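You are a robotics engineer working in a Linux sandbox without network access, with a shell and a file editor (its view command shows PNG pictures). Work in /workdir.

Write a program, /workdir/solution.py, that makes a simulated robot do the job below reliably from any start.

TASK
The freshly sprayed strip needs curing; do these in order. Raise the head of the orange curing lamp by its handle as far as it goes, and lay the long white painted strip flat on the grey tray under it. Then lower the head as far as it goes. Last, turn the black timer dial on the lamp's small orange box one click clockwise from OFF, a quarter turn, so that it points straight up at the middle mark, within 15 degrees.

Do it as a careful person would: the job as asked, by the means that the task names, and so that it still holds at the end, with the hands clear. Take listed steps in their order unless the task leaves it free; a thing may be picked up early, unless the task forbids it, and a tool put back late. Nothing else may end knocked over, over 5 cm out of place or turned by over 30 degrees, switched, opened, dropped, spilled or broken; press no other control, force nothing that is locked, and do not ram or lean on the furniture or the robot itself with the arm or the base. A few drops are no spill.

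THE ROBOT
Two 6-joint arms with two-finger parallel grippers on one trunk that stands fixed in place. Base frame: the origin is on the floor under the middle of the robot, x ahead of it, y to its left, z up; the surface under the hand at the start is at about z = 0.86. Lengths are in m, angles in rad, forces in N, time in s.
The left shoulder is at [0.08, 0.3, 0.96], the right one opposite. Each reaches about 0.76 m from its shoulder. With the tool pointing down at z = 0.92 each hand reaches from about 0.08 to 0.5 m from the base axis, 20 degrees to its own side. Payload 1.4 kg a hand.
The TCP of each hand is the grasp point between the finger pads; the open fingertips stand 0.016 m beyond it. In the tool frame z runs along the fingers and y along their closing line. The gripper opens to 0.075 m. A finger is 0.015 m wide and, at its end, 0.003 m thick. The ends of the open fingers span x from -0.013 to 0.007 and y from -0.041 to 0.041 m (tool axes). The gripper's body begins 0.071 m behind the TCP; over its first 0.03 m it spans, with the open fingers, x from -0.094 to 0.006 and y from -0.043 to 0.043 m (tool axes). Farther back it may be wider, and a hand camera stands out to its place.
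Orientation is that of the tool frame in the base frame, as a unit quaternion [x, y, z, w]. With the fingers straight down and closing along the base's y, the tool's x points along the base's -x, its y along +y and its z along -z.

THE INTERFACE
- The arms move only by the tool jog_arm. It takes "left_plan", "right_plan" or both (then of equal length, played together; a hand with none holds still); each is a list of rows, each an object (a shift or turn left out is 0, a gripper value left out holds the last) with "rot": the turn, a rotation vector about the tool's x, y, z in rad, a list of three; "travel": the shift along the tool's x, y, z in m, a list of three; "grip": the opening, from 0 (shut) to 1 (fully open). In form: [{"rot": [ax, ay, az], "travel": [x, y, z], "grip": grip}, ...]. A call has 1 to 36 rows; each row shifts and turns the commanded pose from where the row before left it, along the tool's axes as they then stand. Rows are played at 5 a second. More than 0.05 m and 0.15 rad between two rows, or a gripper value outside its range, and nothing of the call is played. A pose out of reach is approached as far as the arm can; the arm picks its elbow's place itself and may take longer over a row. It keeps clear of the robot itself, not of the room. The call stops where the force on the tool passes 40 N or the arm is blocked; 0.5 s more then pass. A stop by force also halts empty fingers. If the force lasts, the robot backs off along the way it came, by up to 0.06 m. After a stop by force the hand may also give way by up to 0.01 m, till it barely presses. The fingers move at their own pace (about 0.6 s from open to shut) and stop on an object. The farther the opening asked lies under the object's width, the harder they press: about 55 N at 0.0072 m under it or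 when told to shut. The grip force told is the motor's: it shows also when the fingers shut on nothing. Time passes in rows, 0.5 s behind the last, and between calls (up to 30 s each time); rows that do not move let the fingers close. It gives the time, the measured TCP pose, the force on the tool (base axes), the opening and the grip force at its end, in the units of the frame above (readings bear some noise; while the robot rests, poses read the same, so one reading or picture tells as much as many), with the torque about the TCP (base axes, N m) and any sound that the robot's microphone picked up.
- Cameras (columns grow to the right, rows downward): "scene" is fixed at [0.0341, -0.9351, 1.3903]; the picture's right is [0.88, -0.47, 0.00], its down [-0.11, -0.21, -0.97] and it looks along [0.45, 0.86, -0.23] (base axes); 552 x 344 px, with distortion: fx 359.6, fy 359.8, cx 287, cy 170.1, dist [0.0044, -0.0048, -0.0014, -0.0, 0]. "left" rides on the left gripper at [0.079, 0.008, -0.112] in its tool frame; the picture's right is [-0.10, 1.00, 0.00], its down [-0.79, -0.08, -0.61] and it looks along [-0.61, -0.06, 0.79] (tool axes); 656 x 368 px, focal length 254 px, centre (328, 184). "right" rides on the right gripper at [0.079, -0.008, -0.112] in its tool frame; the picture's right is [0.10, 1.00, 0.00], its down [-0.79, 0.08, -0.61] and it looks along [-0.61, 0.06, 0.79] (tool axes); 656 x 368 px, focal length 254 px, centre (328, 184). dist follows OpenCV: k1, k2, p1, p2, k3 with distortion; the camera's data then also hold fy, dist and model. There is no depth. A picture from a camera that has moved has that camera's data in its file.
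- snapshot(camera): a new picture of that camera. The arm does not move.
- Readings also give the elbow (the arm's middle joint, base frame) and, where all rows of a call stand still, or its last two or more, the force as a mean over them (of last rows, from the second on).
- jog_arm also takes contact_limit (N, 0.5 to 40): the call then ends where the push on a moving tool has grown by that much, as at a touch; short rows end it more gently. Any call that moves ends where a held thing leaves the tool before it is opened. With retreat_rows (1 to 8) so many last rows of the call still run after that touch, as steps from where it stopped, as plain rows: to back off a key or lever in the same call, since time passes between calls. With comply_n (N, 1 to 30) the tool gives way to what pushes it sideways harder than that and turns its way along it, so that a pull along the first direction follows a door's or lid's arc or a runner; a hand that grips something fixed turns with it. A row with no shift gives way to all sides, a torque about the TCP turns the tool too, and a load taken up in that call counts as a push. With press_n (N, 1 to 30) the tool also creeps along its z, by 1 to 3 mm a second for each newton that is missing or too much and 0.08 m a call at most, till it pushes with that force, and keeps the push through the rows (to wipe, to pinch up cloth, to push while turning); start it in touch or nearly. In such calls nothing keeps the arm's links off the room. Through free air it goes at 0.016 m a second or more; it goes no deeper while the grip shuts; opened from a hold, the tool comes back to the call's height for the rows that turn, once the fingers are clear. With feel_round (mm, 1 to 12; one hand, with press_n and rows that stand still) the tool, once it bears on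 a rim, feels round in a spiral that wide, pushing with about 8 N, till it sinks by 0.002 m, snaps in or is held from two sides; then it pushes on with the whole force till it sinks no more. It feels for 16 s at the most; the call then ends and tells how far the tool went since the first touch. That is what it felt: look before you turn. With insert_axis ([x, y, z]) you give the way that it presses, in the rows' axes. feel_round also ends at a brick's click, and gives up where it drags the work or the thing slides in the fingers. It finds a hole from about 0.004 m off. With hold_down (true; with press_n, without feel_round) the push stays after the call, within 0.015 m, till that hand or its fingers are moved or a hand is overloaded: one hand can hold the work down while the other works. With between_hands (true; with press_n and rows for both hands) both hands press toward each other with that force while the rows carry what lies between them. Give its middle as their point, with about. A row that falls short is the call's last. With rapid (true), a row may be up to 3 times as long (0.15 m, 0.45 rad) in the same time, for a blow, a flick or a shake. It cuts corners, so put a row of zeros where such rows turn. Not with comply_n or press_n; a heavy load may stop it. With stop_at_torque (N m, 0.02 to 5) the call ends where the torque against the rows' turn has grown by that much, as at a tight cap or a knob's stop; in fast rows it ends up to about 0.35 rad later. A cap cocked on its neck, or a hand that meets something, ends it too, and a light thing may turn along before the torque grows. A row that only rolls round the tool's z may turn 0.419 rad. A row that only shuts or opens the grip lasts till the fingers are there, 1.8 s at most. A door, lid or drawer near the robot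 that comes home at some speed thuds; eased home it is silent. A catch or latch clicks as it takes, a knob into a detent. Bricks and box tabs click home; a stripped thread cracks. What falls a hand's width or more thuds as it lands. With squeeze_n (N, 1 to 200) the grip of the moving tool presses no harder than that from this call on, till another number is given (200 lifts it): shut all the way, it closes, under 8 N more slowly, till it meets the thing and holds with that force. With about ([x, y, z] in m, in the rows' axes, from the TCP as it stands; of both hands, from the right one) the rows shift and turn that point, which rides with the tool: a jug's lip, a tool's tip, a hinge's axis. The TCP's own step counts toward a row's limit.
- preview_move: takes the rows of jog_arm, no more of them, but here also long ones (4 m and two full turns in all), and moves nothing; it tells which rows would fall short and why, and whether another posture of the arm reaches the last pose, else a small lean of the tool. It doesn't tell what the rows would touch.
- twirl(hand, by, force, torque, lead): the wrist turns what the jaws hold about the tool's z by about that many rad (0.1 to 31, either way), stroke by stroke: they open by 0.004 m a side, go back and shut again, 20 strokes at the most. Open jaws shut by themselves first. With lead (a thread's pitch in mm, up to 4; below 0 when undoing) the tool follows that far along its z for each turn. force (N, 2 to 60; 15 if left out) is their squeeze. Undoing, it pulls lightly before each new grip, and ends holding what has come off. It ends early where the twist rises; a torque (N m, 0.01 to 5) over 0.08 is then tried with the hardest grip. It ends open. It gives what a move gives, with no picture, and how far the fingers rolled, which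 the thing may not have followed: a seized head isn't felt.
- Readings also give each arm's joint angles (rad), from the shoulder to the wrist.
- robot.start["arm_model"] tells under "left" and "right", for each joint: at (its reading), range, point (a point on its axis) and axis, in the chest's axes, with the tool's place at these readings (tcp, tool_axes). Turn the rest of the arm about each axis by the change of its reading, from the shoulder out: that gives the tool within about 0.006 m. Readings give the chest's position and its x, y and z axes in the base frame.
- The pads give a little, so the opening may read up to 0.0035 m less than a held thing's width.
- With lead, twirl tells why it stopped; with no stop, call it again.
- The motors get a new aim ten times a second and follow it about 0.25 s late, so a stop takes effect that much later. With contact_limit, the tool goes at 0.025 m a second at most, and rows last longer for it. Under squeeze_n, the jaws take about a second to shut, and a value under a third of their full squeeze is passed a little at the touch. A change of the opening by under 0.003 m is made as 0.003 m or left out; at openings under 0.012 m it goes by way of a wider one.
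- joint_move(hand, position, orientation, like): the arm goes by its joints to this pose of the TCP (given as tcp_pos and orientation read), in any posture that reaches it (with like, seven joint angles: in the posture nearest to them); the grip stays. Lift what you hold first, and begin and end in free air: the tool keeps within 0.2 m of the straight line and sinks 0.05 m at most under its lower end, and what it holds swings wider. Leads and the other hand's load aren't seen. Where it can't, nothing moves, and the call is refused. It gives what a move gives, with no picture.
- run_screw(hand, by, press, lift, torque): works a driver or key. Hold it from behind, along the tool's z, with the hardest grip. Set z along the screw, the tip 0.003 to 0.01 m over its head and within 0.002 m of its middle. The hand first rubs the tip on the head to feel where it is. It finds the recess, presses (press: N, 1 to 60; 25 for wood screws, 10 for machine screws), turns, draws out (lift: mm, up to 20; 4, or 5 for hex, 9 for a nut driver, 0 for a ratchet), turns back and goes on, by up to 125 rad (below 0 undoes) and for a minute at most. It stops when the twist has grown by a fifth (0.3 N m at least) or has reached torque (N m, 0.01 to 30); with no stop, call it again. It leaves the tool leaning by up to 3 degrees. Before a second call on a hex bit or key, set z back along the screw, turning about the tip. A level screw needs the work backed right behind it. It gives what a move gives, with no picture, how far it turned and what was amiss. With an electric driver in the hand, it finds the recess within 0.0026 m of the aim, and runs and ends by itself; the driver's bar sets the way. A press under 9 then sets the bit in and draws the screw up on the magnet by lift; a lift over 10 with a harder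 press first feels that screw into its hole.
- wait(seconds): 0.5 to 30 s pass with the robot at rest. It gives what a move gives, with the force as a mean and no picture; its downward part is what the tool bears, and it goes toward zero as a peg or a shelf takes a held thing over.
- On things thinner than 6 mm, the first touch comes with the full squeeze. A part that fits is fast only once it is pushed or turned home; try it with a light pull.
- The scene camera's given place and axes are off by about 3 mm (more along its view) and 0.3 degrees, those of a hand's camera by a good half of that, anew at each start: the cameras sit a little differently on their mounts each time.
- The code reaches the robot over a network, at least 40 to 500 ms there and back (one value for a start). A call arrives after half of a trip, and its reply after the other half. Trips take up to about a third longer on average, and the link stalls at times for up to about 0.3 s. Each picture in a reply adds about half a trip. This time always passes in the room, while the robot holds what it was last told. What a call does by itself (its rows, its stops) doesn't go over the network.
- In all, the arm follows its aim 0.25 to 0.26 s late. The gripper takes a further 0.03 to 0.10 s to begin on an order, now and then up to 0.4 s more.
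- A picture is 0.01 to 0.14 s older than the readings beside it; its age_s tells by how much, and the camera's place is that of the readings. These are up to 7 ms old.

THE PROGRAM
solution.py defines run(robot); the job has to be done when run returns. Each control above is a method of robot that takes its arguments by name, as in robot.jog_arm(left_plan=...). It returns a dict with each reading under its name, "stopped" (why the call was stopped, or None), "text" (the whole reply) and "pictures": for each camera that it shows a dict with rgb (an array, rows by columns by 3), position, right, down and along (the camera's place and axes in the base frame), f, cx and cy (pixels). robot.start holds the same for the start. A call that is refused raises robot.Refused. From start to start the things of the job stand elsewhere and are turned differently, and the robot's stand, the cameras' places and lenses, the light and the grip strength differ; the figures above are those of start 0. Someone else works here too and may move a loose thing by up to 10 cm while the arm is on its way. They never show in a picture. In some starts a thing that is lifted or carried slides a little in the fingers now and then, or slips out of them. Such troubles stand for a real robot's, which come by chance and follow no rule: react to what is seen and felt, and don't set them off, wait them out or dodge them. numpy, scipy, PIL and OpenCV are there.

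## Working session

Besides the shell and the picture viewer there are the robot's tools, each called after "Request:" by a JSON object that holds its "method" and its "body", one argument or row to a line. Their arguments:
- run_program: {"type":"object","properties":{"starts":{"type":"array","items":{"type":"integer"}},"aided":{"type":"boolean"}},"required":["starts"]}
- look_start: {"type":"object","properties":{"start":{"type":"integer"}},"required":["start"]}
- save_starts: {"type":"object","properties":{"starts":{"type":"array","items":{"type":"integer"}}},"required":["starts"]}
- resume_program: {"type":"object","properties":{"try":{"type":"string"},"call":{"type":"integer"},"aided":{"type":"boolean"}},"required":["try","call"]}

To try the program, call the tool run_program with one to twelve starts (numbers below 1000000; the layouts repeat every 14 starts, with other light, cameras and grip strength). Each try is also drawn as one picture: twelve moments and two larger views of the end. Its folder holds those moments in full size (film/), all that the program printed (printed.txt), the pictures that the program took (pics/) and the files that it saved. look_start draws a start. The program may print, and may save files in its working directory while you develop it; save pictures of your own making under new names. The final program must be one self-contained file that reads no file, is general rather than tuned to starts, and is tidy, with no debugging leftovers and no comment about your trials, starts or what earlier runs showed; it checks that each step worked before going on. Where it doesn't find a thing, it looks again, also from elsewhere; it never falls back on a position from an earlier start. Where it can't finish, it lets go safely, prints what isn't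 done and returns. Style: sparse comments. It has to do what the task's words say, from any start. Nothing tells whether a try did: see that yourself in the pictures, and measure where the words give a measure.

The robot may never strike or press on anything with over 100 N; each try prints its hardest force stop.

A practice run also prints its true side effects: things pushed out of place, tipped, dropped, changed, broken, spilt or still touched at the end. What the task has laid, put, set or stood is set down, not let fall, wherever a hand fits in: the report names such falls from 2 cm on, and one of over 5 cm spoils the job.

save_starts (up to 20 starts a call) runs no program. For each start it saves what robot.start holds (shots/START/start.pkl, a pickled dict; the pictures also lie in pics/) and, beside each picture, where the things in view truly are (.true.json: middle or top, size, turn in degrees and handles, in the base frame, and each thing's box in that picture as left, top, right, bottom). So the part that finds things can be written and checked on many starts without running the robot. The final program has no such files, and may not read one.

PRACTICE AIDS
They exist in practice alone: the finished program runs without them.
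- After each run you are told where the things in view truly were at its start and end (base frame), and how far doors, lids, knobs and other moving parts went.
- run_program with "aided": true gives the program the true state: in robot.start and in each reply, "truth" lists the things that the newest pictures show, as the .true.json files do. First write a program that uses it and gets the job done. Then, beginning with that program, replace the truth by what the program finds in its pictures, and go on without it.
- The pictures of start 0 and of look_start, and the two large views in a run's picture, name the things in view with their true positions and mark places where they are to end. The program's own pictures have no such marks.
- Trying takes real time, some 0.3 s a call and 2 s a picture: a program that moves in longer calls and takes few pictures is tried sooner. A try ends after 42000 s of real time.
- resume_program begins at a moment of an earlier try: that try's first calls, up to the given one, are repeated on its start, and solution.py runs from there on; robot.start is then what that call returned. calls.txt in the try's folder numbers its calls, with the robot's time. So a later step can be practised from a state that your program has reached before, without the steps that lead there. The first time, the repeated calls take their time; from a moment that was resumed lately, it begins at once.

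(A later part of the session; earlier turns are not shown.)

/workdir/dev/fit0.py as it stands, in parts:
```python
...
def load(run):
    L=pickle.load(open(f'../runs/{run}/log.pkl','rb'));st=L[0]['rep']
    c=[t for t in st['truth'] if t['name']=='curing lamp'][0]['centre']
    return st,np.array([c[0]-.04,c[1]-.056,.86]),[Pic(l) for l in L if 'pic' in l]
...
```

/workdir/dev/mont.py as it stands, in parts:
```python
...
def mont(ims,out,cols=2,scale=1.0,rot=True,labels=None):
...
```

View /workdir/m.png

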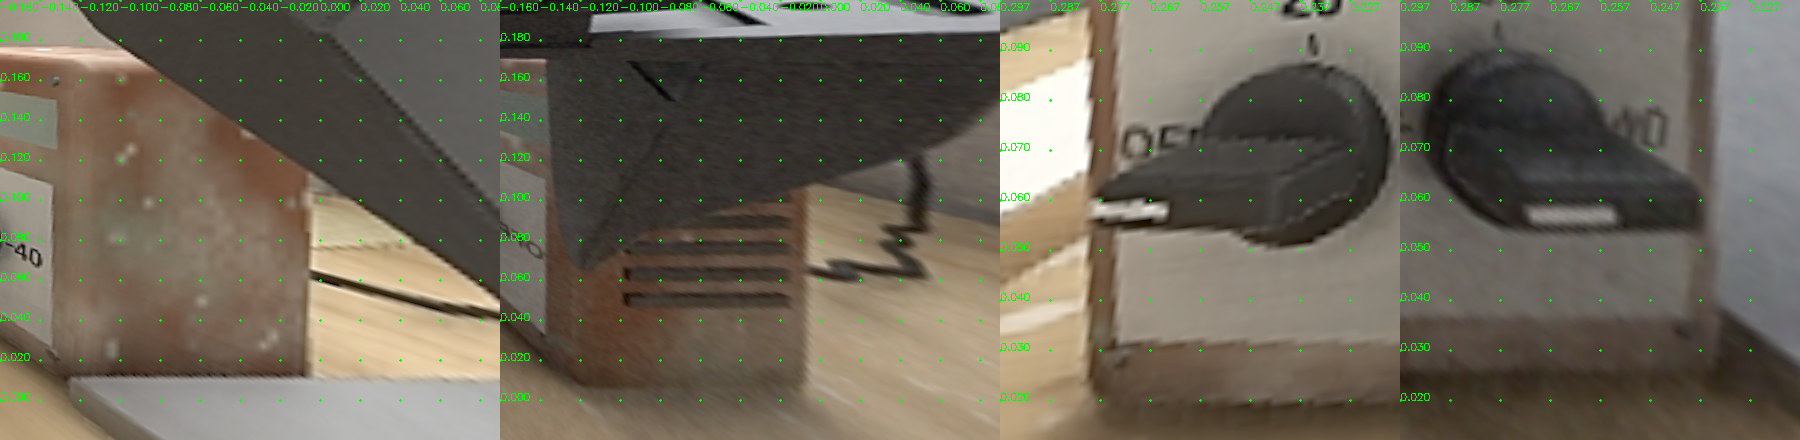

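```bash
cd /workdir; ls; ls dev runs; cat dev/kin.py; cat dev/fit0.py
```

```text
dev
m.png
m1.png
m2.png
m3.png
m_left.png
m_scene.png
pics
runs
shots
solution.py
start0
dev:
ba0.py
cal.py
cal2.py
cal3.py
fing.py
fit0.log
fit0.py
fits.pkl
fits2.pkl
g.pkl
geo.py
geo2.py
kin.py
lib0.py
mont.py
rect.py
sets.pkl
zoom.py

runs:
002_start0
003_start0
004_start11
004_start2
004_start6
004_start9
import numpy as np, pickle
from scipy.spatial.transform import Rotation as Rot
def rv(v): 
    v=np.asarray(v,float); a=np.linalg.norm(v)
    if a<1e-12: return np.eye(3)
    k=v/a; K=np.array([[0,-k[2],k[1]],[k[2],0,-k[0]],[-k[1],k[0],0]])
    return np.eye(3)+np.sin(a)*K+(1-np.cos(a))*K@K
def logR(R): return Rot.from_matrix(R).as_rotvec()
class Kin:
    def __init__(s,start,side):
        m=start['arm_model'][side]; idx=[i for i in range(7) if np.linalg.norm(m['axis'][i])>.5]
        s.idx=idx
        c=np.array(start['chest position']); 
        s.at=np.array(m['at'])[idx]; s.rng=np.array(m['range'])[idx]
        s.pt=np.array(m['point'])[idx]+c; s.ax=np.array(m['axis'])[idx]; s.ax/=np.linalg.norm(s.ax,axis=1)[:,None]
        s.tcp=np.array(m['tcp'])+c; s.R0=Rot.from_matrix(np.array(m['tool_axes']).T).as_matrix()
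    def fk(s,q,full=False):
        R=np.eye(3); t=np.zeros(3); P=[];A=[]
        for i in range(6):
            P.append(R@s.pt[i]+t); A.append(R@s.ax[i])
            Ri=rv(s.ax[i]*(q[i]-s.at[i]))
            t=R@(s.pt[i]-Ri@s.pt[i])+t; R=R@Ri
        p=R@s.tcp+t; Rt=R@s.R0
        return (p,Rt,np.array(P),np.array(A)) if full else (p,Rt)
    def ik(s,p,R,q0=None,margin=0.05,it=60):
        q=(s.at if q0 is None else np.array(q0)).copy()
        lo=s.rng[:,0]+margin; hi=s.rng[:,1]-margin
        lo[2]=max(lo[2],0.45)
        for k in range(it):
            pp,RR,P,A=s.fk(q,True)
            e=np.r_[p-pp,0.2*logR(R@RR.T)]
            if np.linalg.norm(e)<1e-4: break
            J=np.vstack([np.cross(A,pp-P).T,0.2*A.T])
            dq=J.T@np.linalg.solve(J@J.T+1e-4*np.eye(6),e)
            dq*=min(1,0.4/np.abs(dq).max())
            q=np.clip(q+dq,lo,hi)
        return q,np.linalg.norm(e)
def tool(yaw,tilt,roll=0):
    D=np.diag([-1.,1,-1])
    return rv([0,0,np.radians(yaw)])@rv([0,-np.radians(tilt),0])@D@rv([0,0,np.radians(roll)])
if __name__=='__main__':
    st=pickle.load(open('../shots/0/start.pkl','rb'))
    L=Kin(st,'left');Rr=Kin(st,'right')
    np.set_printoptions(precision=2,suppress=True)
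    for q4 in [0.035,0.2,0.3,0.45,0.6,1.0]:
        q=Rr.at.copy(); q[2]=q4; p,R,P,A=Rr.fk(q,True); print(q4,np.linalg.norm(P[3]-P[1]))
    def maxx(K,y,z,R):
        best=None;q=None;lo=None
        for x in np.arange(0.3,0.85,0.01):
            q,e=K.ik(np.array([x,y,z]),R,q)
            if e<1e-3:
                best=(round(x,2),q.copy())
                if lo is None: lo=round(x,2)
        return lo,best
    for yaw in [0,45,60,70,80,90,-60,-70,-80,-90]:
        for tilt in [0,15,30,40]:
            print('right',yaw,tilt,maxx(Rr,-0.22,0.89,tool(yaw,tilt)))
import numpy as np, cv2, pickle
from kin import rv, logR, Kin
from scipy.spatial.transform import Rotation as Rot
np.set_printoptions(precision=2,suppress=True,linewidth=170)
RNG=np.random.default_rng(0)
def sample(img,uv):
    sh=uv.shape[:-1]; m=uv.reshape(-1,sh[-1],2).astype(np.float32)
    o=cv2.remap(img,m,None,cv2.INTER_LINEAR,borderMode=cv2.BORDER_REPLICATE)
    return o.reshape(*sh,-1)
def finger_parts(w):
    h=w/2;parts=[np.array([[x,y,z] for x in(.008,-.094) for y in(-.044,.044) for z in(-.07,-.101)])]
    for s in(1,-1):
        parts.append(np.array([[.008,0,.017],[-.008,0,.017],[.008,.003,.017],[.009,.006,-.018],[-.03,0,-.018],[.008,0,-.018]])*[1,s,1]+[0,s*h,0])
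        parts.append(np.array([[.009,.006,-.018],[-.03,0,-.018],[.008,0,-.018],[.009,.024,-.052],[.008,.024,-.07],[.008,0,-.07],[-.07,0,-.07],[-.07,.024,-.07]])*[1,s,1]+[0,s*h,0])
    return parts
class Pic:
    def __init__(s,l):
        p=l['pic'];side=l['side'];rep=l['rep']
        s.raw=p['rgb'];rgb=p['rgb'].astype(np.float32);s.f=p['f'];s.c=np.array([p['cx'],p['cy']])-.5
        s.rgb=cv2.GaussianBlur(rgb,(0,0),.7)
        lg=np.log(s.rgb+8);s.feat=np.dstack([lg.mean(2),lg[...,0]-lg[...,2],lg[...,0]-lg[...,1]])
        s.p=np.array(rep[side+'_tcp_pos']);s.R=Rot.from_quat(rep[side+'_orientation']).as_matrix()
        s.cR=s.R.T@Rot.from_matrix(np.array([p['right'],p['down'],p['along']]).T).as_matrix();s.cp=s.R.T@(p['position']-s.p)
        s.q=np.array(rep[side+'_joint angles'])[[0,1,3,4,5,6]];s.w=rep[side+'_grip_width'];s.side=side
        m=np.zeros(rgb.shape[:2],np.uint8)
        sg=1 if side=='left' else -1
        parts=finger_parts(s.w)+[np.array([[x,sg*(s.w/2+y),z] for x in(.008,-.01) for y in(-.037,.024) for z in(-.062,-.075)])]
        for P in parts:
            cv2.fillConvexPoly(m,cv2.convexHull(s.pix((P-s.cp)@s.cR).round().astype(np.int32)),1)
        m=cv2.dilate(m,np.ones((15,15),np.uint8));m[:3]=m[-3:]=1;m[:,:3]=m[:,-3:]=1
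        s.hidden=m.astype(np.float32)
    def pix(s,C): return C[...,:2]/np.maximum(C[...,2:],1e-3)*s.f+s.c
def seg(a,b,out,w,name,step=.006,trim=.003):
    a,b=np.array(a,float),np.array(b,float);L=np.linalg.norm(b-a);t=(b-a)/L
    n=int(np.clip(L/step+.377,4,30));P=a+np.linspace(trim,L-trim,n)[:,None]*t
    return dict(P=P,T=t,D=np.array(out,float),W=np.array(w,float),name=name)
def rect(c,u,v,w,name,skip=(),**k):
    c,u,v=map(lambda a:np.array(a,float),(c,u,v));o=[]
    for i,(a,b) in enumerate([(u,v),(-u,v),(v,u),(-v,u)]):
        if i not in skip:o.append(seg(c+a-b,c+a+b,a/np.linalg.norm(a),w,name+str(i),**k))
    return o
def outline(lo,hi,eye,w,name,**k):
    lo,hi=np.array(lo,float),np.array(hi,float);B=[lo,hi];o=[];I=np.eye(3)
    seen=lambda ax,s:eye[ax]>hi[ax] if s else eye[ax]<lo[ax]
    for ax in range(3):
        i,j=[a for a in range(3) if a!=ax]
        for si in(0,1):
            for sj in(0,1):
                if seen(i,si)!=seen(j,sj):
                    a=lo.copy();a[i]=B[si][i];a[j]=B[sj][j];b=a.copy();b[ax]=hi[ax]
                    if b[2]<0.016: continue
                    o.append(seg(a,b,I[i]*(2*si-1)+I[j]*(2*sj-1),w,f'{name}{ax}{si}{sj}',**k))
    return o
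G=dict(pf=-0.13,pb=0.20,pw=0.2,lf=-0.1213,lb=-0.0959,lw=0.066,nw=0.043,dw=0.045,dt=0.1485,db=0.1226,cx=0.172,cd=.04,cw=0.019,hf=-0.078,hb=0.08,hw=0.18,ht=0.365,hl=0.316,F=-.12,bt=.17,bb=0.0,bw=.055,Y=.257,nz=.06,top=.535)
def lamp_edges(eye,g=G,up=0):
    Y=g['Y'];F=g['F']
    E=rect([(g['lf']+g['lb'])/2,0,g.get('lz',.015)],[(g['lb']-g['lf'])/2,0,0],[0,g['lw'],0],[0,2,0],'label')
    E+=rect([(g['pf']+g['pb'])/2,0,g.get('pz',.015)],[(g['pb']-g['pf'])/2,0,0],[0,g['pw'],0],[0.1,-4,0],'plate')
    if eye[0]<F-.03:
        E+=rect([F,Y,g['nz']],[0,g['nw'],0],[0,0,g['nw']],[1,-2,-4],'panel')
        E+=rect([F,Y,(g['dt']+g['db'])/2],[0,g['dw'],0],[0,0,(g['dt']-g['db'])/2],[0,0,-5],'disp')
    col=([g['cx'],-g['cw'],.015],[g['cx']+g['cd'],g['cw'],g['top']]);head=([g['hf'],-g['hw'],g['hl']+up],[g['hb'],g['hw'],g['ht']+up])
    E+=outline(*col,eye,[0,-6,0],'col',step=.015)
    E+=outline(*head,eye,[-.5,0,4],'head',step=.012)
    boxes=[col,head,([F,Y-g['bw'],0],[g['bb'],Y+g['bw'],g['bt']]),([-.123,-.06,.332+up],[-.08,.06,.348+up]),([F-.026,Y-.02,.04],[F,Y+.02,.08])]
    return E,boxes
def pack(E):
    n=[len(e['P']) for e in E];r=lambda k:np.repeat([e[k] for e in E],n,0)
    return dict(P=np.vstack([e['P'] for e in E]),T=r('T'),D=r('D'),W=r('W'),id=np.repeat(np.arange(len(E)),n),names=[e['name'] for e in E])
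def blocked(eye,P,boxes):
    d=P-eye;d[np.abs(d)<1e-9]=1e-9;o=np.zeros(len(P),bool);L=np.linalg.norm(d,axis=1)
    for lo,hi in boxes:
        a=(np.array(lo)+.001-eye)/d;b=(np.array(hi)-.001-eye)/d
        t0=np.minimum(a,b).max(1);t1=np.maximum(a,b).min(1);o|=(t0<t1)&(t0>0)&(t0<1-.004/L)
    return o
def camera(pic,x,O):
    R=rv(x[3:6])@pic.R;return R@pic.cR,pic.p+x[:3]+R@pic.cp-O
def match(pic,uv,n,W,reach):
    t=n[:,::-1]*[1,-1];s=np.arange(-reach-3,reach+3.1,.5)
    g=uv[:,None,None]+s[None,:,None,None]*n[:,None,None]+np.array([-1.5,0,1.5])[None,None,:,None]*t[:,None,None]
    g=g.reshape(len(uv),-1,2)
    F=(sample(pic.feat,g).reshape(len(uv),-1,3,3).mean(2)*W[:,None]).sum(2);C=sample(pic.rgb,g).reshape(len(uv),-1,3,3).mean(2)
    resp=F[:,3:-9]-F[:,9:-3];sc=s[6:-6]
    k=np.argmax(resp*(1-.3*(sc/reach)**2),1);i=np.arange(len(uv));strength=resp[i,k];k=k+6
    d=C[i,k-5]-C[i,k+5];prof=(C*d[:,None]).sum(2);gr=np.zeros_like(prof);gr[:,1:-1]=prof[:,:-2]-prof[:,2:]
    kk=k+np.argmax(gr[i[:,None],k[:,None]+np.arange(-3,4)],1)-3
    a,b,c=gr[i,kk-1],gr[i,kk],gr[i,kk+1]
    return s[kk]+.5*np.clip(.5*(a-c)/np.minimum(a-2*b+c,-1e-6),-1,1),strength
def align(pic,O,x0,cov,g=G,up=0,coarse=True):
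    x=x0.copy();Ci=np.linalg.inv(cov)
    def lin(x):
        R,c=camera(pic,x,O);E,boxes=lamp_edges(c,g,up);M=pack(E)
        pr=lambda P,x:(lambda R,c:pic.pix((P-c)@R))(*camera(pic,x,O))
        uv=pr(M['P'],x);t=pr(M['P']+M['T']*1e-4,x)-uv;t/=np.linalg.norm(t,axis=1)[:,None]+1e-12;n=t[:,::-1]*[1,-1]
        n*=np.sign(((pr(M['P']+M['D']*1e-4,x)-uv)*n).sum(1))[:,None]
        ok=(((M['P']-c)@R)[:,2]>.03)&(sample(pic.hidden,np.clip(uv,-9,999)[None])[0,:,0]<.5)&~blocked(c,M['P'],boxes)
        J=np.stack([(pr(M['P'][ok],x+e*1e-5)-uv[ok])/1e-5 for e in np.eye(len(x))],2)
        return uv[ok],n[ok],J,M['W'][ok],M['id'][ok],M,ok
    if coarse:
        X=RNG.multivariate_normal(x0,cov,1500);Lc=np.linalg.cholesky(cov)
        for it,s in enumerate([7,7,6,5,4,4,3,3,2,2]):
            uv,n,J,W,id,M,ok=lin(x)
            if len(uv)<10: return None
            F=cv2.GaussianBlur(pic.feat,(0,0),s/2.5);U=uv+np.einsum('nij,kj->kni',J,X-x)
            r=((sample(F,U-s*n)-sample(F,U+s*n))*W).sum(2)
            w=1/np.sqrt(np.bincount(id)[id]);sc=(np.tanh(np.maximum(r,0))*(1-sample(pic.hidden,U)[...,0]))@w/w.sum()-.004*np.einsum('ki,ij,kj->k',X-x0,Ci,X-x0)
            top=X[np.argsort(-sc)[:40]];x=top[0]
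            X=top[RNG.integers(0,40,1500)]+RNG.multivariate_normal(0*x0,.35*np.cov(top.T)+1e-4*cov,1500);X[0]=x
    for reach in(5,4,3,2,2):
        uv,n,J,W,id,M,ok=lin(x)
        if len(uv)<10: return None
        off,st=match(pic,uv,n,W,reach);A=np.einsum('ni,nij->nj',n,J);dx=np.zeros(len(x))
        base=(st>.25)/(.3**2*(1+np.bincount(id)[id]/3))
        for k in range(5):
            r=off-A@dx;w=base/(1+(r/(reach/4))**2)**2
            H=A.T@(A*w[:,None])+Ci;dx=np.linalg.solve(H,A.T@(w*off)-Ci@(x-x0))
        x=x+dx
    good=(st>.25)&(np.abs(r)<1)
    return dict(x=x,cov=np.linalg.inv(H),q=good.mean(),n=len(uv),uv=uv,good=good,r=r,id=id,M=M,ok=ok,nrm=n,off=off,st=st)
def draw(pic,f):
    im=pic.raw.copy()
    if f:
        for u,g in zip(f['uv'],f['good']): cv2.circle(im,tuple((u*16).round().astype(int)),16,(0,255,0) if g else (255,0,255),-1,cv2.LINE_AA,4)
    return im
def load(run):
    L=pickle.load(open(f'../runs/{run}/log.pkl','rb'));st=L[0]['rep']
    c=[t for t in st['truth'] if t['name']=='curing lamp'][0]['centre']
    return st,np.array([c[0]-.04,c[1]-.056,.86]),[Pic(l) for l in L if 'pic' in l]
if __name__=='__main__':
    import sys;from mont import mont
    out={}
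    for run in sys.argv[1:]:
        st,O,pics=load(run);ims=[];K={s:Kin(st,s) for s in('left','right')};print(run)
        for i,pic in enumerate(pics):
            f=align(pic,O,np.zeros(6),np.diag([.008]*3+[.045]*3)**2);ims.append(draw(pic,f));out[run,i]=f
            if f:
                p,R,P,A=K[pic.side].fk(pic.q,True);J=np.vstack([np.cross(A,p-P).T,A.T])
                sd=np.sqrt(np.diag(f['cov']))
                print('%2d %s q%.2f n%3d'%(i,pic.side[0],f['q'],f['n']),(f['x'][:3]*1000).round(1),np.degrees(f['x'][3:]),'sd %.1f %.2f'%(sd[:3].max()*1000,np.degrees(sd[3:].max())),'dq',np.degrees(np.linalg.solve(J,f['x'])))
        mont(ims,f'../m.png',cols=4,scale=.75)
    pickle.dump(out,open('fits.pkl','wb'))
```

```bash
cd /workdir; cat solution.py; cat dev/lib0.py; cat dev/mont.py; cat dev/fing.py
```

```text
import numpy as np, pickle, time
from scipy.spatial.transform import Rotation as Rot
np.set_printoptions(precision=4,suppress=True,linewidth=160)
def rv(v): return Rot.from_rotvec(np.asarray(v,float)).as_matrix()
def logR(R): return Rot.from_matrix(R).as_rotvec()
def tool(yaw,tilt,roll=0):
    D=np.diag([-1.,1,-1])
    return rv([0,0,np.radians(yaw)])@rv([0,-np.radians(tilt),0])@D@rv([0,0,np.radians(roll)])
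LOG=[];VERB=False
class Arm:
    def __init__(s,robot,side):
        s.r=robot;s.side=side;s.last=robot.start
        s.p,s.R=s.pose()
    def pose(s):
        return np.array(s.last[s.side+'_tcp_pos']),Rot.from_quat(s.last[s.side+'_orientation']).as_matrix()
    def go(s,p,R=None,grip=None,step=0.03,astep=0.12,hold=0,frm='cmd',**kw):
        p=np.array(p,float); R=s.R if R is None else R
        p0,R0=(s.p,s.R) if frm=='cmd' else s.pose()
        w=logR(R0.T@R); n=max(1,int(np.ceil(max(np.linalg.norm(p-p0)/step,np.linalg.norm(w)/astep))))
        rows=[];Rc=R0
        for i in range(n):
            row={'travel':(Rc.T@(p-p0)/n).tolist(),'rot':(w/n).tolist()}
            if grip is not None: row['grip']=grip
            rows.append(row);Rc=Rc@rv(w/n)
        rows+=[{}]*hold
        for k in range(0,len(rows),36):
            s.last=s.r.jog_arm(**{s.side+'_plan':rows[k:k+36]},**kw)
        s.p,s.R=p,R
        pm,Rm=s.pose()
        if VERB: print(s.side,'t',s.last['time_s'],'cmd',p,'err mm',(pm-p)*1000,'deg',np.degrees(logR(Rm@R.T)),'F',s.last[s.side+'_contact_force'],'stop',s.last['stopped'],list(s.last.get('pictures',{})))
        LOG.append(dict(side=s.side,p=p,R=R,rep=s.last))
        return s.last
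    def snap(s):
        r=s.r.snapshot(camera=s.side)
        LOG.append(dict(side=s.side,p=s.p,R=s.R,rep=s.last,pic=r['pictures'][s.side],truth=r.get('truth')))
        return r['pictures'][s.side]
def run(robot):
    L=Arm(robot,'left');R=Arm(robot,'right')
    LOG.append(dict(side=None,rep=robot.start))
    T={t['name']:t for t in robot.start['truth']} if isinstance(robot.start['truth'],list) else {t['name']:t for t in robot.start['truth']['things']}
    c=T['curing lamp']['centre'];O=np.array([c[0]-0.04,c[1]-0.056,0.86])
    def v(a,p,Rm,**k): a.go(p,Rm,hold=1,step=0.04,astep=0.14,**k);a.snap()
    try:
        R.go(R.p+[0,0,0.06]);R.go(R.p+[-0.05,0,0.06])
        L.go(L.p+[0,0,0.06]);L.go([0.33,0.3,1.02])
        v(R,[0.33,-0.22,1.1],tool(0,25))
        v(R,[0.33,-0.22,1.1],tool(0,25),grip=0.5)
        v(R,[0.33,-0.22,1.1],tool(0,25),grip=0.0)
        v(R,[0.33,-0.18,1.05],tool(20,40),grip=1.0)
        v(R,O+[-0.26,0,0.33],tool(0,60))
        v(R,O+[-0.22,0,0.34],tool(0,90,90))
        v(R,O+[-0.17,0,0.34],tool(0,90,90))
        v(R,O+[-0.24,0,0.33],tool(0,70,0))
        v(R,O+[-0.22,0,0.34],tool(0,90,-90))
        v(R,O+[-0.17,0,0.34],tool(0,90,-90))
        R.go(O+[-0.24,0,0.33],tool(0,70,0))
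        v(R,O+[-0.25,0,0.15],tool(0,40))
        v(R,O+[-0.15,0,0.07],tool(0,35))
        v(R,O+[-0.06,0,0.05],tool(0,35))
        v(R,O+[-0.10,0,0.06],tool(60,30))
        v(R,O+[-0.20,0.12,0.08],tool(90,25))
        v(R,O+[-0.22,0.10,0.12],tool(60,20))
        R.go([0.33,-0.3,1.1],tool(0,30))
        v(L,[0.33,0.24,1.1],tool(0,25))
        v(L,[0.33,0.24,1.1],tool(0,25),grip=0.5)
        v(L,[0.33,0.24,1.1],tool(0,25),grip=0.0)
        v(L,[0.34,0.18,1.08],tool(-30,35),grip=1.0)
        v(L,O+[-0.22,0.42,0.12],tool(-60,20))
        v(L,O+[-0.22,0.36,0.09],tool(-90,25))
        v(L,O+[-0.22,0.33,0.12],tool(-45,30))
        v(L,O+[-0.21,0.257,0.10],tool(0,45))
        v(L,O+[-0.19,0.257,0.075],tool(0,55),grip=0.4)
        v(L,O+[-0.19,0.257,0.085],rv([-0.8,0,0])@tool(0,55))
        v(L,O+[-0.19,0.257,0.085],rv([-1.57,0,0])@tool(0,55))
        L.go([0.33,0.25,1.1],tool(0,25))
    finally:
        pickle.dump(LOG,open('log.pkl','wb'))
import numpy as np, pickle, time
from scipy.spatial.transform import Rotation as Rot
np.set_printoptions(precision=4,suppress=True,linewidth=160)
def rv(v): return Rot.from_rotvec(np.asarray(v,float)).as_matrix()
def logR(R): return Rot.from_matrix(R).as_rotvec()
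def tool(yaw,tilt,roll=0):
    D=np.diag([-1.,1,-1])
    return rv([0,0,np.radians(yaw)])@rv([0,-np.radians(tilt),0])@D@rv([0,0,np.radians(roll)])
LOG=[];VERB=False
class Arm:
    def __init__(s,robot,side):
        s.r=robot;s.side=side;s.last=robot.start
        s.p,s.R=s.pose()
    def pose(s):
        return np.array(s.last[s.side+'_tcp_pos']),Rot.from_quat(s.last[s.side+'_orientation']).as_matrix()
    def go(s,p,R=None,grip=None,step=0.03,astep=0.12,hold=0,frm='cmd',**kw):
        p=np.array(p,float); R=s.R if R is None else R
        p0,R0=(s.p,s.R) if frm=='cmd' else s.pose()
        w=logR(R0.T@R); n=max(1,int(np.ceil(max(np.linalg.norm(p-p0)/step,np.linalg.norm(w)/astep))))
        rows=[];Rc=R0
        for i in range(n):
            row={'travel':(Rc.T@(p-p0)/n).tolist(),'rot':(w/n).tolist()}
            if grip is not None: row['grip']=grip
            rows.append(row);Rc=Rc@rv(w/n)
        rows+=[{}]*hold
        for k in range(0,len(rows),36):
            s.last=s.r.jog_arm(**{s.side+'_plan':rows[k:k+36]},**kw)
        s.p,s.R=p,R
        pm,Rm=s.pose()
        if VERB: print(s.side,'t',s.last['time_s'],'cmd',p,'err mm',(pm-p)*1000,'deg',np.degrees(logR(Rm@R.T)),'F',s.last[s.side+'_contact_force'],'stop',s.last['stopped'],list(s.last.get('pictures',{})))
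        LOG.append(dict(side=s.side,p=p,R=R,rep=s.last))
        return s.last
    def snap(s):
        r=s.r.snapshot(camera=s.side)
        LOG.append(dict(side=s.side,p=s.p,R=s.R,rep=s.last,pic=r['pictures'][s.side],truth=r.get('truth')))
        return r['pictures'][s.side]
import sys,pickle,numpy as np,cv2
def mont(ims,out,cols=2,scale=1.0,rot=True,labels=None):
    T=[]
    for i,im in enumerate(ims):
        im=np.ascontiguousarray(im[::-1,::-1] if rot else im)
        if scale!=1: im=cv2.resize(im,None,fx=scale,fy=scale,interpolation=cv2.INTER_CUBIC if scale>1 else cv2.INTER_AREA)
        cv2.putText(im,str(labels[i] if labels else i),(5,20),0,0.6,(0,255,0),2)
        T.append(im)
    h=max(t.shape[0] for t in T);w=max(t.shape[1] for t in T)
    W=np.zeros((h*((len(T)+cols-1)//cols),w*cols,3),np.uint8)
    for i,t in enumerate(T): W[(i//cols)*h:(i//cols)*h+t.shape[0],(i%cols)*w:(i%cols)*w+t.shape[1]]=t
    cv2.imwrite(out,W[...,::-1])
if __name__=='__main__':
    L=pickle.load(open(sys.argv[1],'rb'))
    mont([l['pic']['rgb'] for l in L if 'pic' in l],'/workdir/m.png',cols=3)
from fit0 import *
from scipy.optimize import least_squares
pics=[]
for s in range(14):
    st=pickle.load(open(f'../shots/{s}/start.pkl','rb'))
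    for side in('left','right'): pics.append(Pic(dict(pic=st['pictures'][side],side=side,rep=st)))
def model(g):
    E=[]
    for s in(1,-1):
        m=np.array([1,s,1])
        E.append(seg(m*[g[0],.0375,.006],m*[g[1],.0375,-.025],[0,-s,0],[-1,0,0],'in',step=.003,trim=0))
        E.append(seg(m*[.008,g[2],.012],m*[.008,g[3],-.012],[0,s,0],[-1,0,0],'tip',step=.003,trim=0))
        E.append(seg(m*[.008,g[4],-.022],m*[.008,g[5],-.044],[0,s,0],[-1,0,0],'out',step=.003,trim=0))
    return pack(E)
g=np.array([-.014,-.034,.040,.043,.046,.056]);X=np.zeros((len(pics),3))
for it,reach in enumerate([7,5,4,3,2]):
    obs=[]
    for pic,x in zip(pics,X):
        M=model(g);pr=lambda P:pic.pix((P-pic.cp-x)@pic.cR);uv=pr(M['P']);t=pr(M['P']+1e-4*M['T'])-uv;t/=np.linalg.norm(t,axis=1)[:,None];n=t[:,::-1]*[1,-1]
        n*=np.sign(((pr(M['P']+1e-4*M['D'])-uv)*n).sum(1))[:,None];off,st=match(pic,uv,n,M['W'],reach);obs.append((uv+off[:,None]*n,n,st>.25))
    def res(v):
        M=model(v[:6]);X=v[6:].reshape(-1,3)
        return np.r_[np.concatenate([((pic.pix((M['P']-pic.cp-x)@pic.cR)-u)*n).sum(1)*ok/.5 for pic,x,(u,n,ok) in zip(pics,X,obs)]),X.ravel()/.0015]
    s=least_squares(res,np.r_[g,X.ravel()],loss='soft_l1',x_scale=.001);g=s.x[:6];X=s.x[6:].reshape(-1,3)
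    print(g*1000,'rms',s.fun[:-X.size].std()*.5,'sd',X.std(0)*1000,'mean',X.mean(0)*1000,np.mean([o[2].mean() for o in obs]))
print((X*1000)[[0,1,4,5,12,13,18,19,22,23]])
```

```bash
cd /workdir; cat dev/cal3.py; cat dev/cal2.py | head -70; python3 -c "
import pickle
st=pickle.load(open('shots/0/start.pkl','rb'))
print(st['arm_model'])
print(st.keys())
"; cat shots/0/pics/*left.true.json | head -c 2500
```

```text
from cal2 import *
z=np.array([.3,.6,2.4,.7,.3,.3,.9,.8])/1000
N=lambda s:np.diag([z[0]]*3+[z[1]]*3)**2+s['J']@np.diag(z[2:]**2)@s['J'].T
TH=[]
for r,side,S in sets:
    th=solve(S,'gt',N)[0];TH.append(th);print('  ',r,side[0],len(S),np.degrees(th[:6]),th[6:9]*1000,np.degrees(th[9:12]),th[12:]*1000)
print(np.mean(TH,0)[12:]*1000,np.std(TH,0)[12:]*1000);print(np.mean([s['tau'] for _,_,S in sets for s in S],0),np.std([s['tau'] for _,_,S in sets for s in S],0))
import numpy as np,pickle
from scipy.optimize import minimize
np.set_printoptions(precision=2,suppress=True,linewidth=170)
sets=pickle.load(open('sets.pkl','rb'))
def design(s,mode):
    A=[s['J'],s['M']];sd=[.035]*6+[.0015]*3+[.003]*3
    if 'g' in mode: A.append(s['J'][:,1:]*s['tau'][1:]);sd+=[.003,.003,.01,.01,.02]
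    if 's' in mode: A.append(s['J'][:,3:]*np.tanh(s['tau'][3:]/.05));sd+=[.005]*3
    if 't' in mode: A.append(np.eye(6)[:,:3]);sd+=[.005]*3
    if 'r' in mode: A.append(np.eye(6)[:,3:5]);sd+=[.005]*2
    if 'k' in mode: A.append(s['J']*(s['q']-[0,.5,1.6,.6,1.57,0]));sd+=[.01]*6
    return np.hstack(A),np.array(sd)
def solve(S,mode,N):
    A=[design(s,mode)[0] for s in S];sd=design(S[0],mode)[1];W=[np.linalg.inv(s['cov']+N(s)) for s in S]
    H=np.diag(sd**-2)+sum(a.T@w@a for a,w in zip(A,W));b=sum(a.T@w@s['x'] for a,w,s in zip(A,W,S));th=np.linalg.solve(H,b)
    r=[s['x']-a@th for a,s in zip(A,S)]
    nll=sum(x@w@x-np.linalg.slogdet(w)[1] for x,w in zip(r,W))+((th/sd)**2).sum()+np.linalg.slogdet(H)[1]+2*np.log(sd).sum()
    return th,np.array(r),nll
if __name__=='__main__':
  for mode in['','g','s','t','k','gs','gt','gtr','gst']:
    def mk(z): 
        z=np.exp(z);return lambda s:np.diag([z[0]]*3+[z[1]]*3)**2+s['J']@np.diag(z[2:]**2)@s['J'].T
    o=minimize(lambda z:sum(solve(S,mode,mk(z))[2] for _,_,S in sets),np.log([.001,.002]+[.002]*6),method='L-BFGS-B',options=dict(maxiter=15))
    R=np.vstack([solve(S,mode,mk(o.x))[1] for _,_,S in sets])
    print(mode,round(o.fun),np.exp(o.x)*1000,'res mm',R[:,:3].std(0)*1000,'deg',np.degrees(R[:,3:].std(0)))
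    if mode in('','gs'):
        for r,side,S in sets:
            th=solve(S,mode,mk(o.x))[0];print('  ',r,side[0],len(S),np.degrees(th[:6]),th[6:9]*1000,np.degrees(th[9:12]),th[12:]*1000)
{'left': {'at': [-0.00576, 0.46443, 0.0, 1.62385, 1.04807, 1.56469, -0.00419], 'range': [[-2.58309, 3.01942], [-1.53589, 2.05949], [0.0, 0.0], [0.03491, 3.05433], [-1.53589, 1.53589], [0.03491, 3.10669], [-2.05949, 2.05949]], 'point': [[0.06, 0.3, -0.0409], [0.08, 0.3001, 0.0], [0.08, 0.3001, 0.0], [0.1982, 0.3008, 0.236], [0.4408, 0.3022, 0.167], [0.4807, 0.3024, 0.0932], [0.4414, 0.302, 0.0577]], 'axis': [[0.0, 0.0, -1.0], [-0.0057, 1.0, 0.0], [0.0, 0.0, 0.0], [-0.0057, 1.0, 0.0], [-0.0057, 1.0, 0.0], [1.0, 0.0057, 0.0053], [-0.0053, 0.006, 1.0]], 'slides': [False, False, False, False, False, False, False], 'tcp': [0.3981, 0.3011, -0.0735], 'tool_axes': [[-1.0, -0.0016, -0.0053], [-0.0015, 1.0, -0.006], [0.0053, -0.006, -1.0]]}, 'right': {'at': [0.00035, 0.46478, 0.0, 1.62665, 1.03795, 1.57254, -0.00576], 'range': [[-2.58309, 3.01942], [-1.53589, 2.05949], [0.0, 0.0], [0.03491, 3.05433], [-1.53589, 1.53589], [0.03491, 3.10669], [-2.05949, 2.05949]], 'point': [[0.06, -0.3, -0.0409], [0.08, -0.3, 0.0], [0.08, -0.3, 0.0], [0.1983, -0.2999, 0.236], [0.4407, -0.2998, 0.1662], [0.4811, -0.2998, 0.0927], [0.4421, -0.2999, 0.0569]], 'axis': [[0.0, 0.0, 1.0], [-0.0004, 1.0, 0.0], [0.0, 0.0, 0.0], [-0.0004, 1.0, 0.0], [-0.0004, 1.0, 0.0], [-0.9999, -0.0004, -0.0124], [0.0124, -0.0017, -0.9999]], 'slides': [False, False, False, False, False, False, False], 'tcp': [0.3997, -0.3004, -0.0746], 'tool_axes': [[-0.9999, -0.0062, -0.0124], [-0.0062, 1.0, -0.0018], [0.0124, -0.0017, -0.9999]]}}
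dict_keys(['stopped', 'text', 'time_s', 'left_tcp_pos', 'left_orientation', 'left_contact_force', 'left_wrist_torque', 'left_grip_width', 'left_gripper_force', 'left_joint angles', 'left_elbow', 'right_tcp_pos', 'right_orientation', 'right_contact_force', 'right_wrist_torque', 'right_grip_width', 'right_gripper_force', 'right_joint angles', 'right_elbow', 'chest position', 'chest axes', 'pictures', 'arm_model'])
{"time_s": 0.0, "things": [{"name": "curing lamp head", "centre": [0.679, -0.22, 1.206], "handles": [[0.525, -0.22, 1.2]], "moves": "slides", "axis": [0.0, 0.0, -1.0], "now": 0.055, "shut_open": [0.0, 0.1]}, {"name": "sprayed toe strip", "centre": [0.551, 0.237, 0.869], "size": [0.28, 0.066, 0.019], "yaw": 140.0, "tilt": 0, "foot_top_z": [0.86, 0.879], "box": [202, 180, 406, 348]}, {"name": "curing tray", "top": [0.64, -0.22, 0.875], "size": [0.34, 0.16], "yaw": -90.0}, {"name": "curing timer", "centre": [0.509, 0.037, 0.92], "handles": [[0.503, 0.037, 0.92]], "moves": "turns", "axis": [1.0, 0.0, 0.0], "pivot": [0.52, 0.037, 0.92], "now": -0.0, "shut_open": [0.0, 180.0], "box": [0, 320, 47, 368]}, {"name": "bare filler strip", "centre": [0.56, -0.56, 0.869], "size": [0.28, 0.066, 0.019], "yaw": -180.0, "tilt": 0, "foot_top_z": [0.86, 0.879]}, {"name": "curing lamp", "centre": [0.68, -0.164, 1.127], "size": [0.512, 0.34, 0.535], "yaw": -90.0, "tilt": 0, "foot_top_z": [0.86, 1.395], "box": [0, 279, 181, 368]}, {"name": "paint mixer", "centre": [0.64, 0.52, 0.995], "size": [0.3, 0.36, 0.27], "yaw": -90.0, "tilt": 0, "foot_top_z": [0.86, 1.13], "box": [479, 197, 656, 368]}, {"name": "standoff drawer", "centre": [0.573, -0.5, 0.674], "handles": [[0.374, -0.5, 0.672]], "moves": "slides", "axis": [-1.0, 0.0, 0.0], "now": 0.0, "shut_open": [0.0, 0.32]}, {"name": "brush drawer",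 "centre": [0.573, 0.1, 0.674], "handles": [[0.374, 0.1, 0.672]], "moves": "slides", "axis": [-1.0, 0.0, 0.0], "now": 0.0, "shut_open": [0.0, 0.32], "box": [0, 61, 316, 146]}, {"name": "paint mixer lid", "centre": [0.678, 0.52, 1.14], "handles": [[0.57, 0.52, 1.178]], "moves": "turns", "axis": [0.0, 1.0, 0.0], "pivot": [0.822, 0.52, 1.139], "now": -0.0, "shut_open": [0.0, 100.0]}]}
```

View /workdir/start0/pics/000_scene.png

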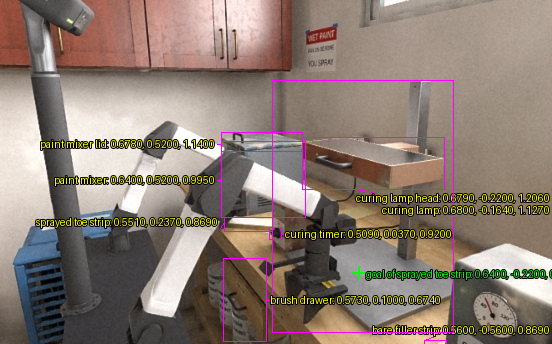

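```bash
cd /workdir/dev; python3 -c "
import pickle
from mont import mont
L=pickle.load(open('../runs/004_start9/log.pkl','rb'))
P=[l['pic']['rgb'] for l in L if 'pic' in l]
mont([P[i] for i in (0,3,5,6,11,12,16,19,20,23,24,26)],'../m.png',cols=3,labels=(0,3,5,6,11,12,16,19,20,23,24,26))
"
python3 - <<'E'
import json,glob,numpy as np
for s in range(14):
    T={}
    for f in glob.glob(f'/workdir/shots/{s}/pics/*.true.json'):
        for t in json.load(open(f))['things']: T[t['name']]=t
    c=T['curing lamp']['centre'];O=np.array([c[0]-.04,c[1]-.056,.86])
    st=T.get('sprayed toe strip')
    print(s,O.round(3),(np.array(st['centre'])-O).round(3),st['yaw'],'base',st['centre'],'mixer',(np.array(T['paint mixer']['centre'])-O).round(3) if 'paint mixer' in T else None, 'filler',(np.array(T['bare filler strip']['centre'])-O).round(3) if 'bare filler strip' in T else None,T['bare filler strip']['yaw'] if 'bare filler strip' in T else None)
E
```

```text
0 [ 0.64 -0.22  0.86] [-0.089  0.457  0.009] 140.0 base [0.551, 0.237, 0.869] mixer [0.    0.74  0.135] filler [-0.08  -0.34   0.009] -180.0
1 [ 0.59 -0.22  0.86] [-0.105  0.46   0.009] -177.0 base [0.485, 0.24, 0.869] mixer [0.    0.74  0.135] filler [-0.08  -0.34   0.009] -180.0
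2 [ 0.69 -0.17  0.86] [-0.09   0.427  0.009] -10.0 base [0.6, 0.257, 0.869] mixer [0.    0.74  0.135] filler [-0.08  -0.34   0.009] -180.0
3 [ 0.64 -0.22  0.86] [-0.108  0.473  0.009] 33.0 base [0.532, 0.253, 0.869] mixer [0.    0.74  0.135] filler [-0.08  -0.34   0.009] -180.0
4 [ 0.64 -0.22  0.86] [-0.067  0.439  0.009] 144.0 base [0.573, 0.219, 0.869] mixer [0.    0.74  0.135] filler [-0.08  -0.34   0.009] -180.0
5 [ 0.69 -0.17  0.86] [-0.138  0.46   0.009] 15.0 base [0.552, 0.29, 0.869] mixer [0.    0.74  0.135] filler [-0.08  -0.34   0.009] -180.0
6 [ 0.64 -0.17  0.86] [-0.022  0.454  0.009] -163.0 base [0.618, 0.284, 0.869] mixer [0.    0.74  0.135] filler [-0.08  -0.34   0.009] -180.0
7 [ 0.69 -0.17  0.86] [-0.047  0.471  0.009] 174.0 base [0.643, 0.301, 0.869] mixer [0.    0.74  0.135] filler [-0.08  -0.34   0.009] -180.0
8 [ 0.69 -0.17  0.86] [-0.1    0.455  0.009] -170.0 base [0.59, 0.285, 0.869] mixer [0.    0.74  0.135] filler [-0.08  -0.34   0.009] -180.0
9 [ 0.59 -0.17  0.86] [-0.09   0.444  0.009] 35.0 base [0.5, 0.274, 0.869] mixer [0.    0.74  0.135] filler [-0.08  -0.34   0.009] -180.0
10 [ 0.64 -0.22  0.86] [-0.109  0.46   0.009] 147.0 base [0.531, 0.24, 0.869] mixer [0.    0.74  0.135] filler [-0.08  -0.34   0.009] -180.0
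11 [ 0.69 -0.22  0.86] [-0.003  0.435  0.009] -167.0 base [0.687, 0.215, 0.869] mixer [0.    0.74  0.135] filler [-0.08  -0.34   0.009] -180.0
12 [ 0.69 -0.22  0.86] [-0.06   0.374  0.009] -174.0 base [0.63, 0.154, 0.869] mixer [0.    0.74  0.135] filler [-0.08  -0.34   0.009] -180.0
13 [ 0.64 -0.22  0.86] [-0.077  0.444  0.009] 38.0 base [0.563, 0.224, 0.869] mixer [0.    0.74  0.135] filler [-0.08  -0.34   0.009] -180.0
```

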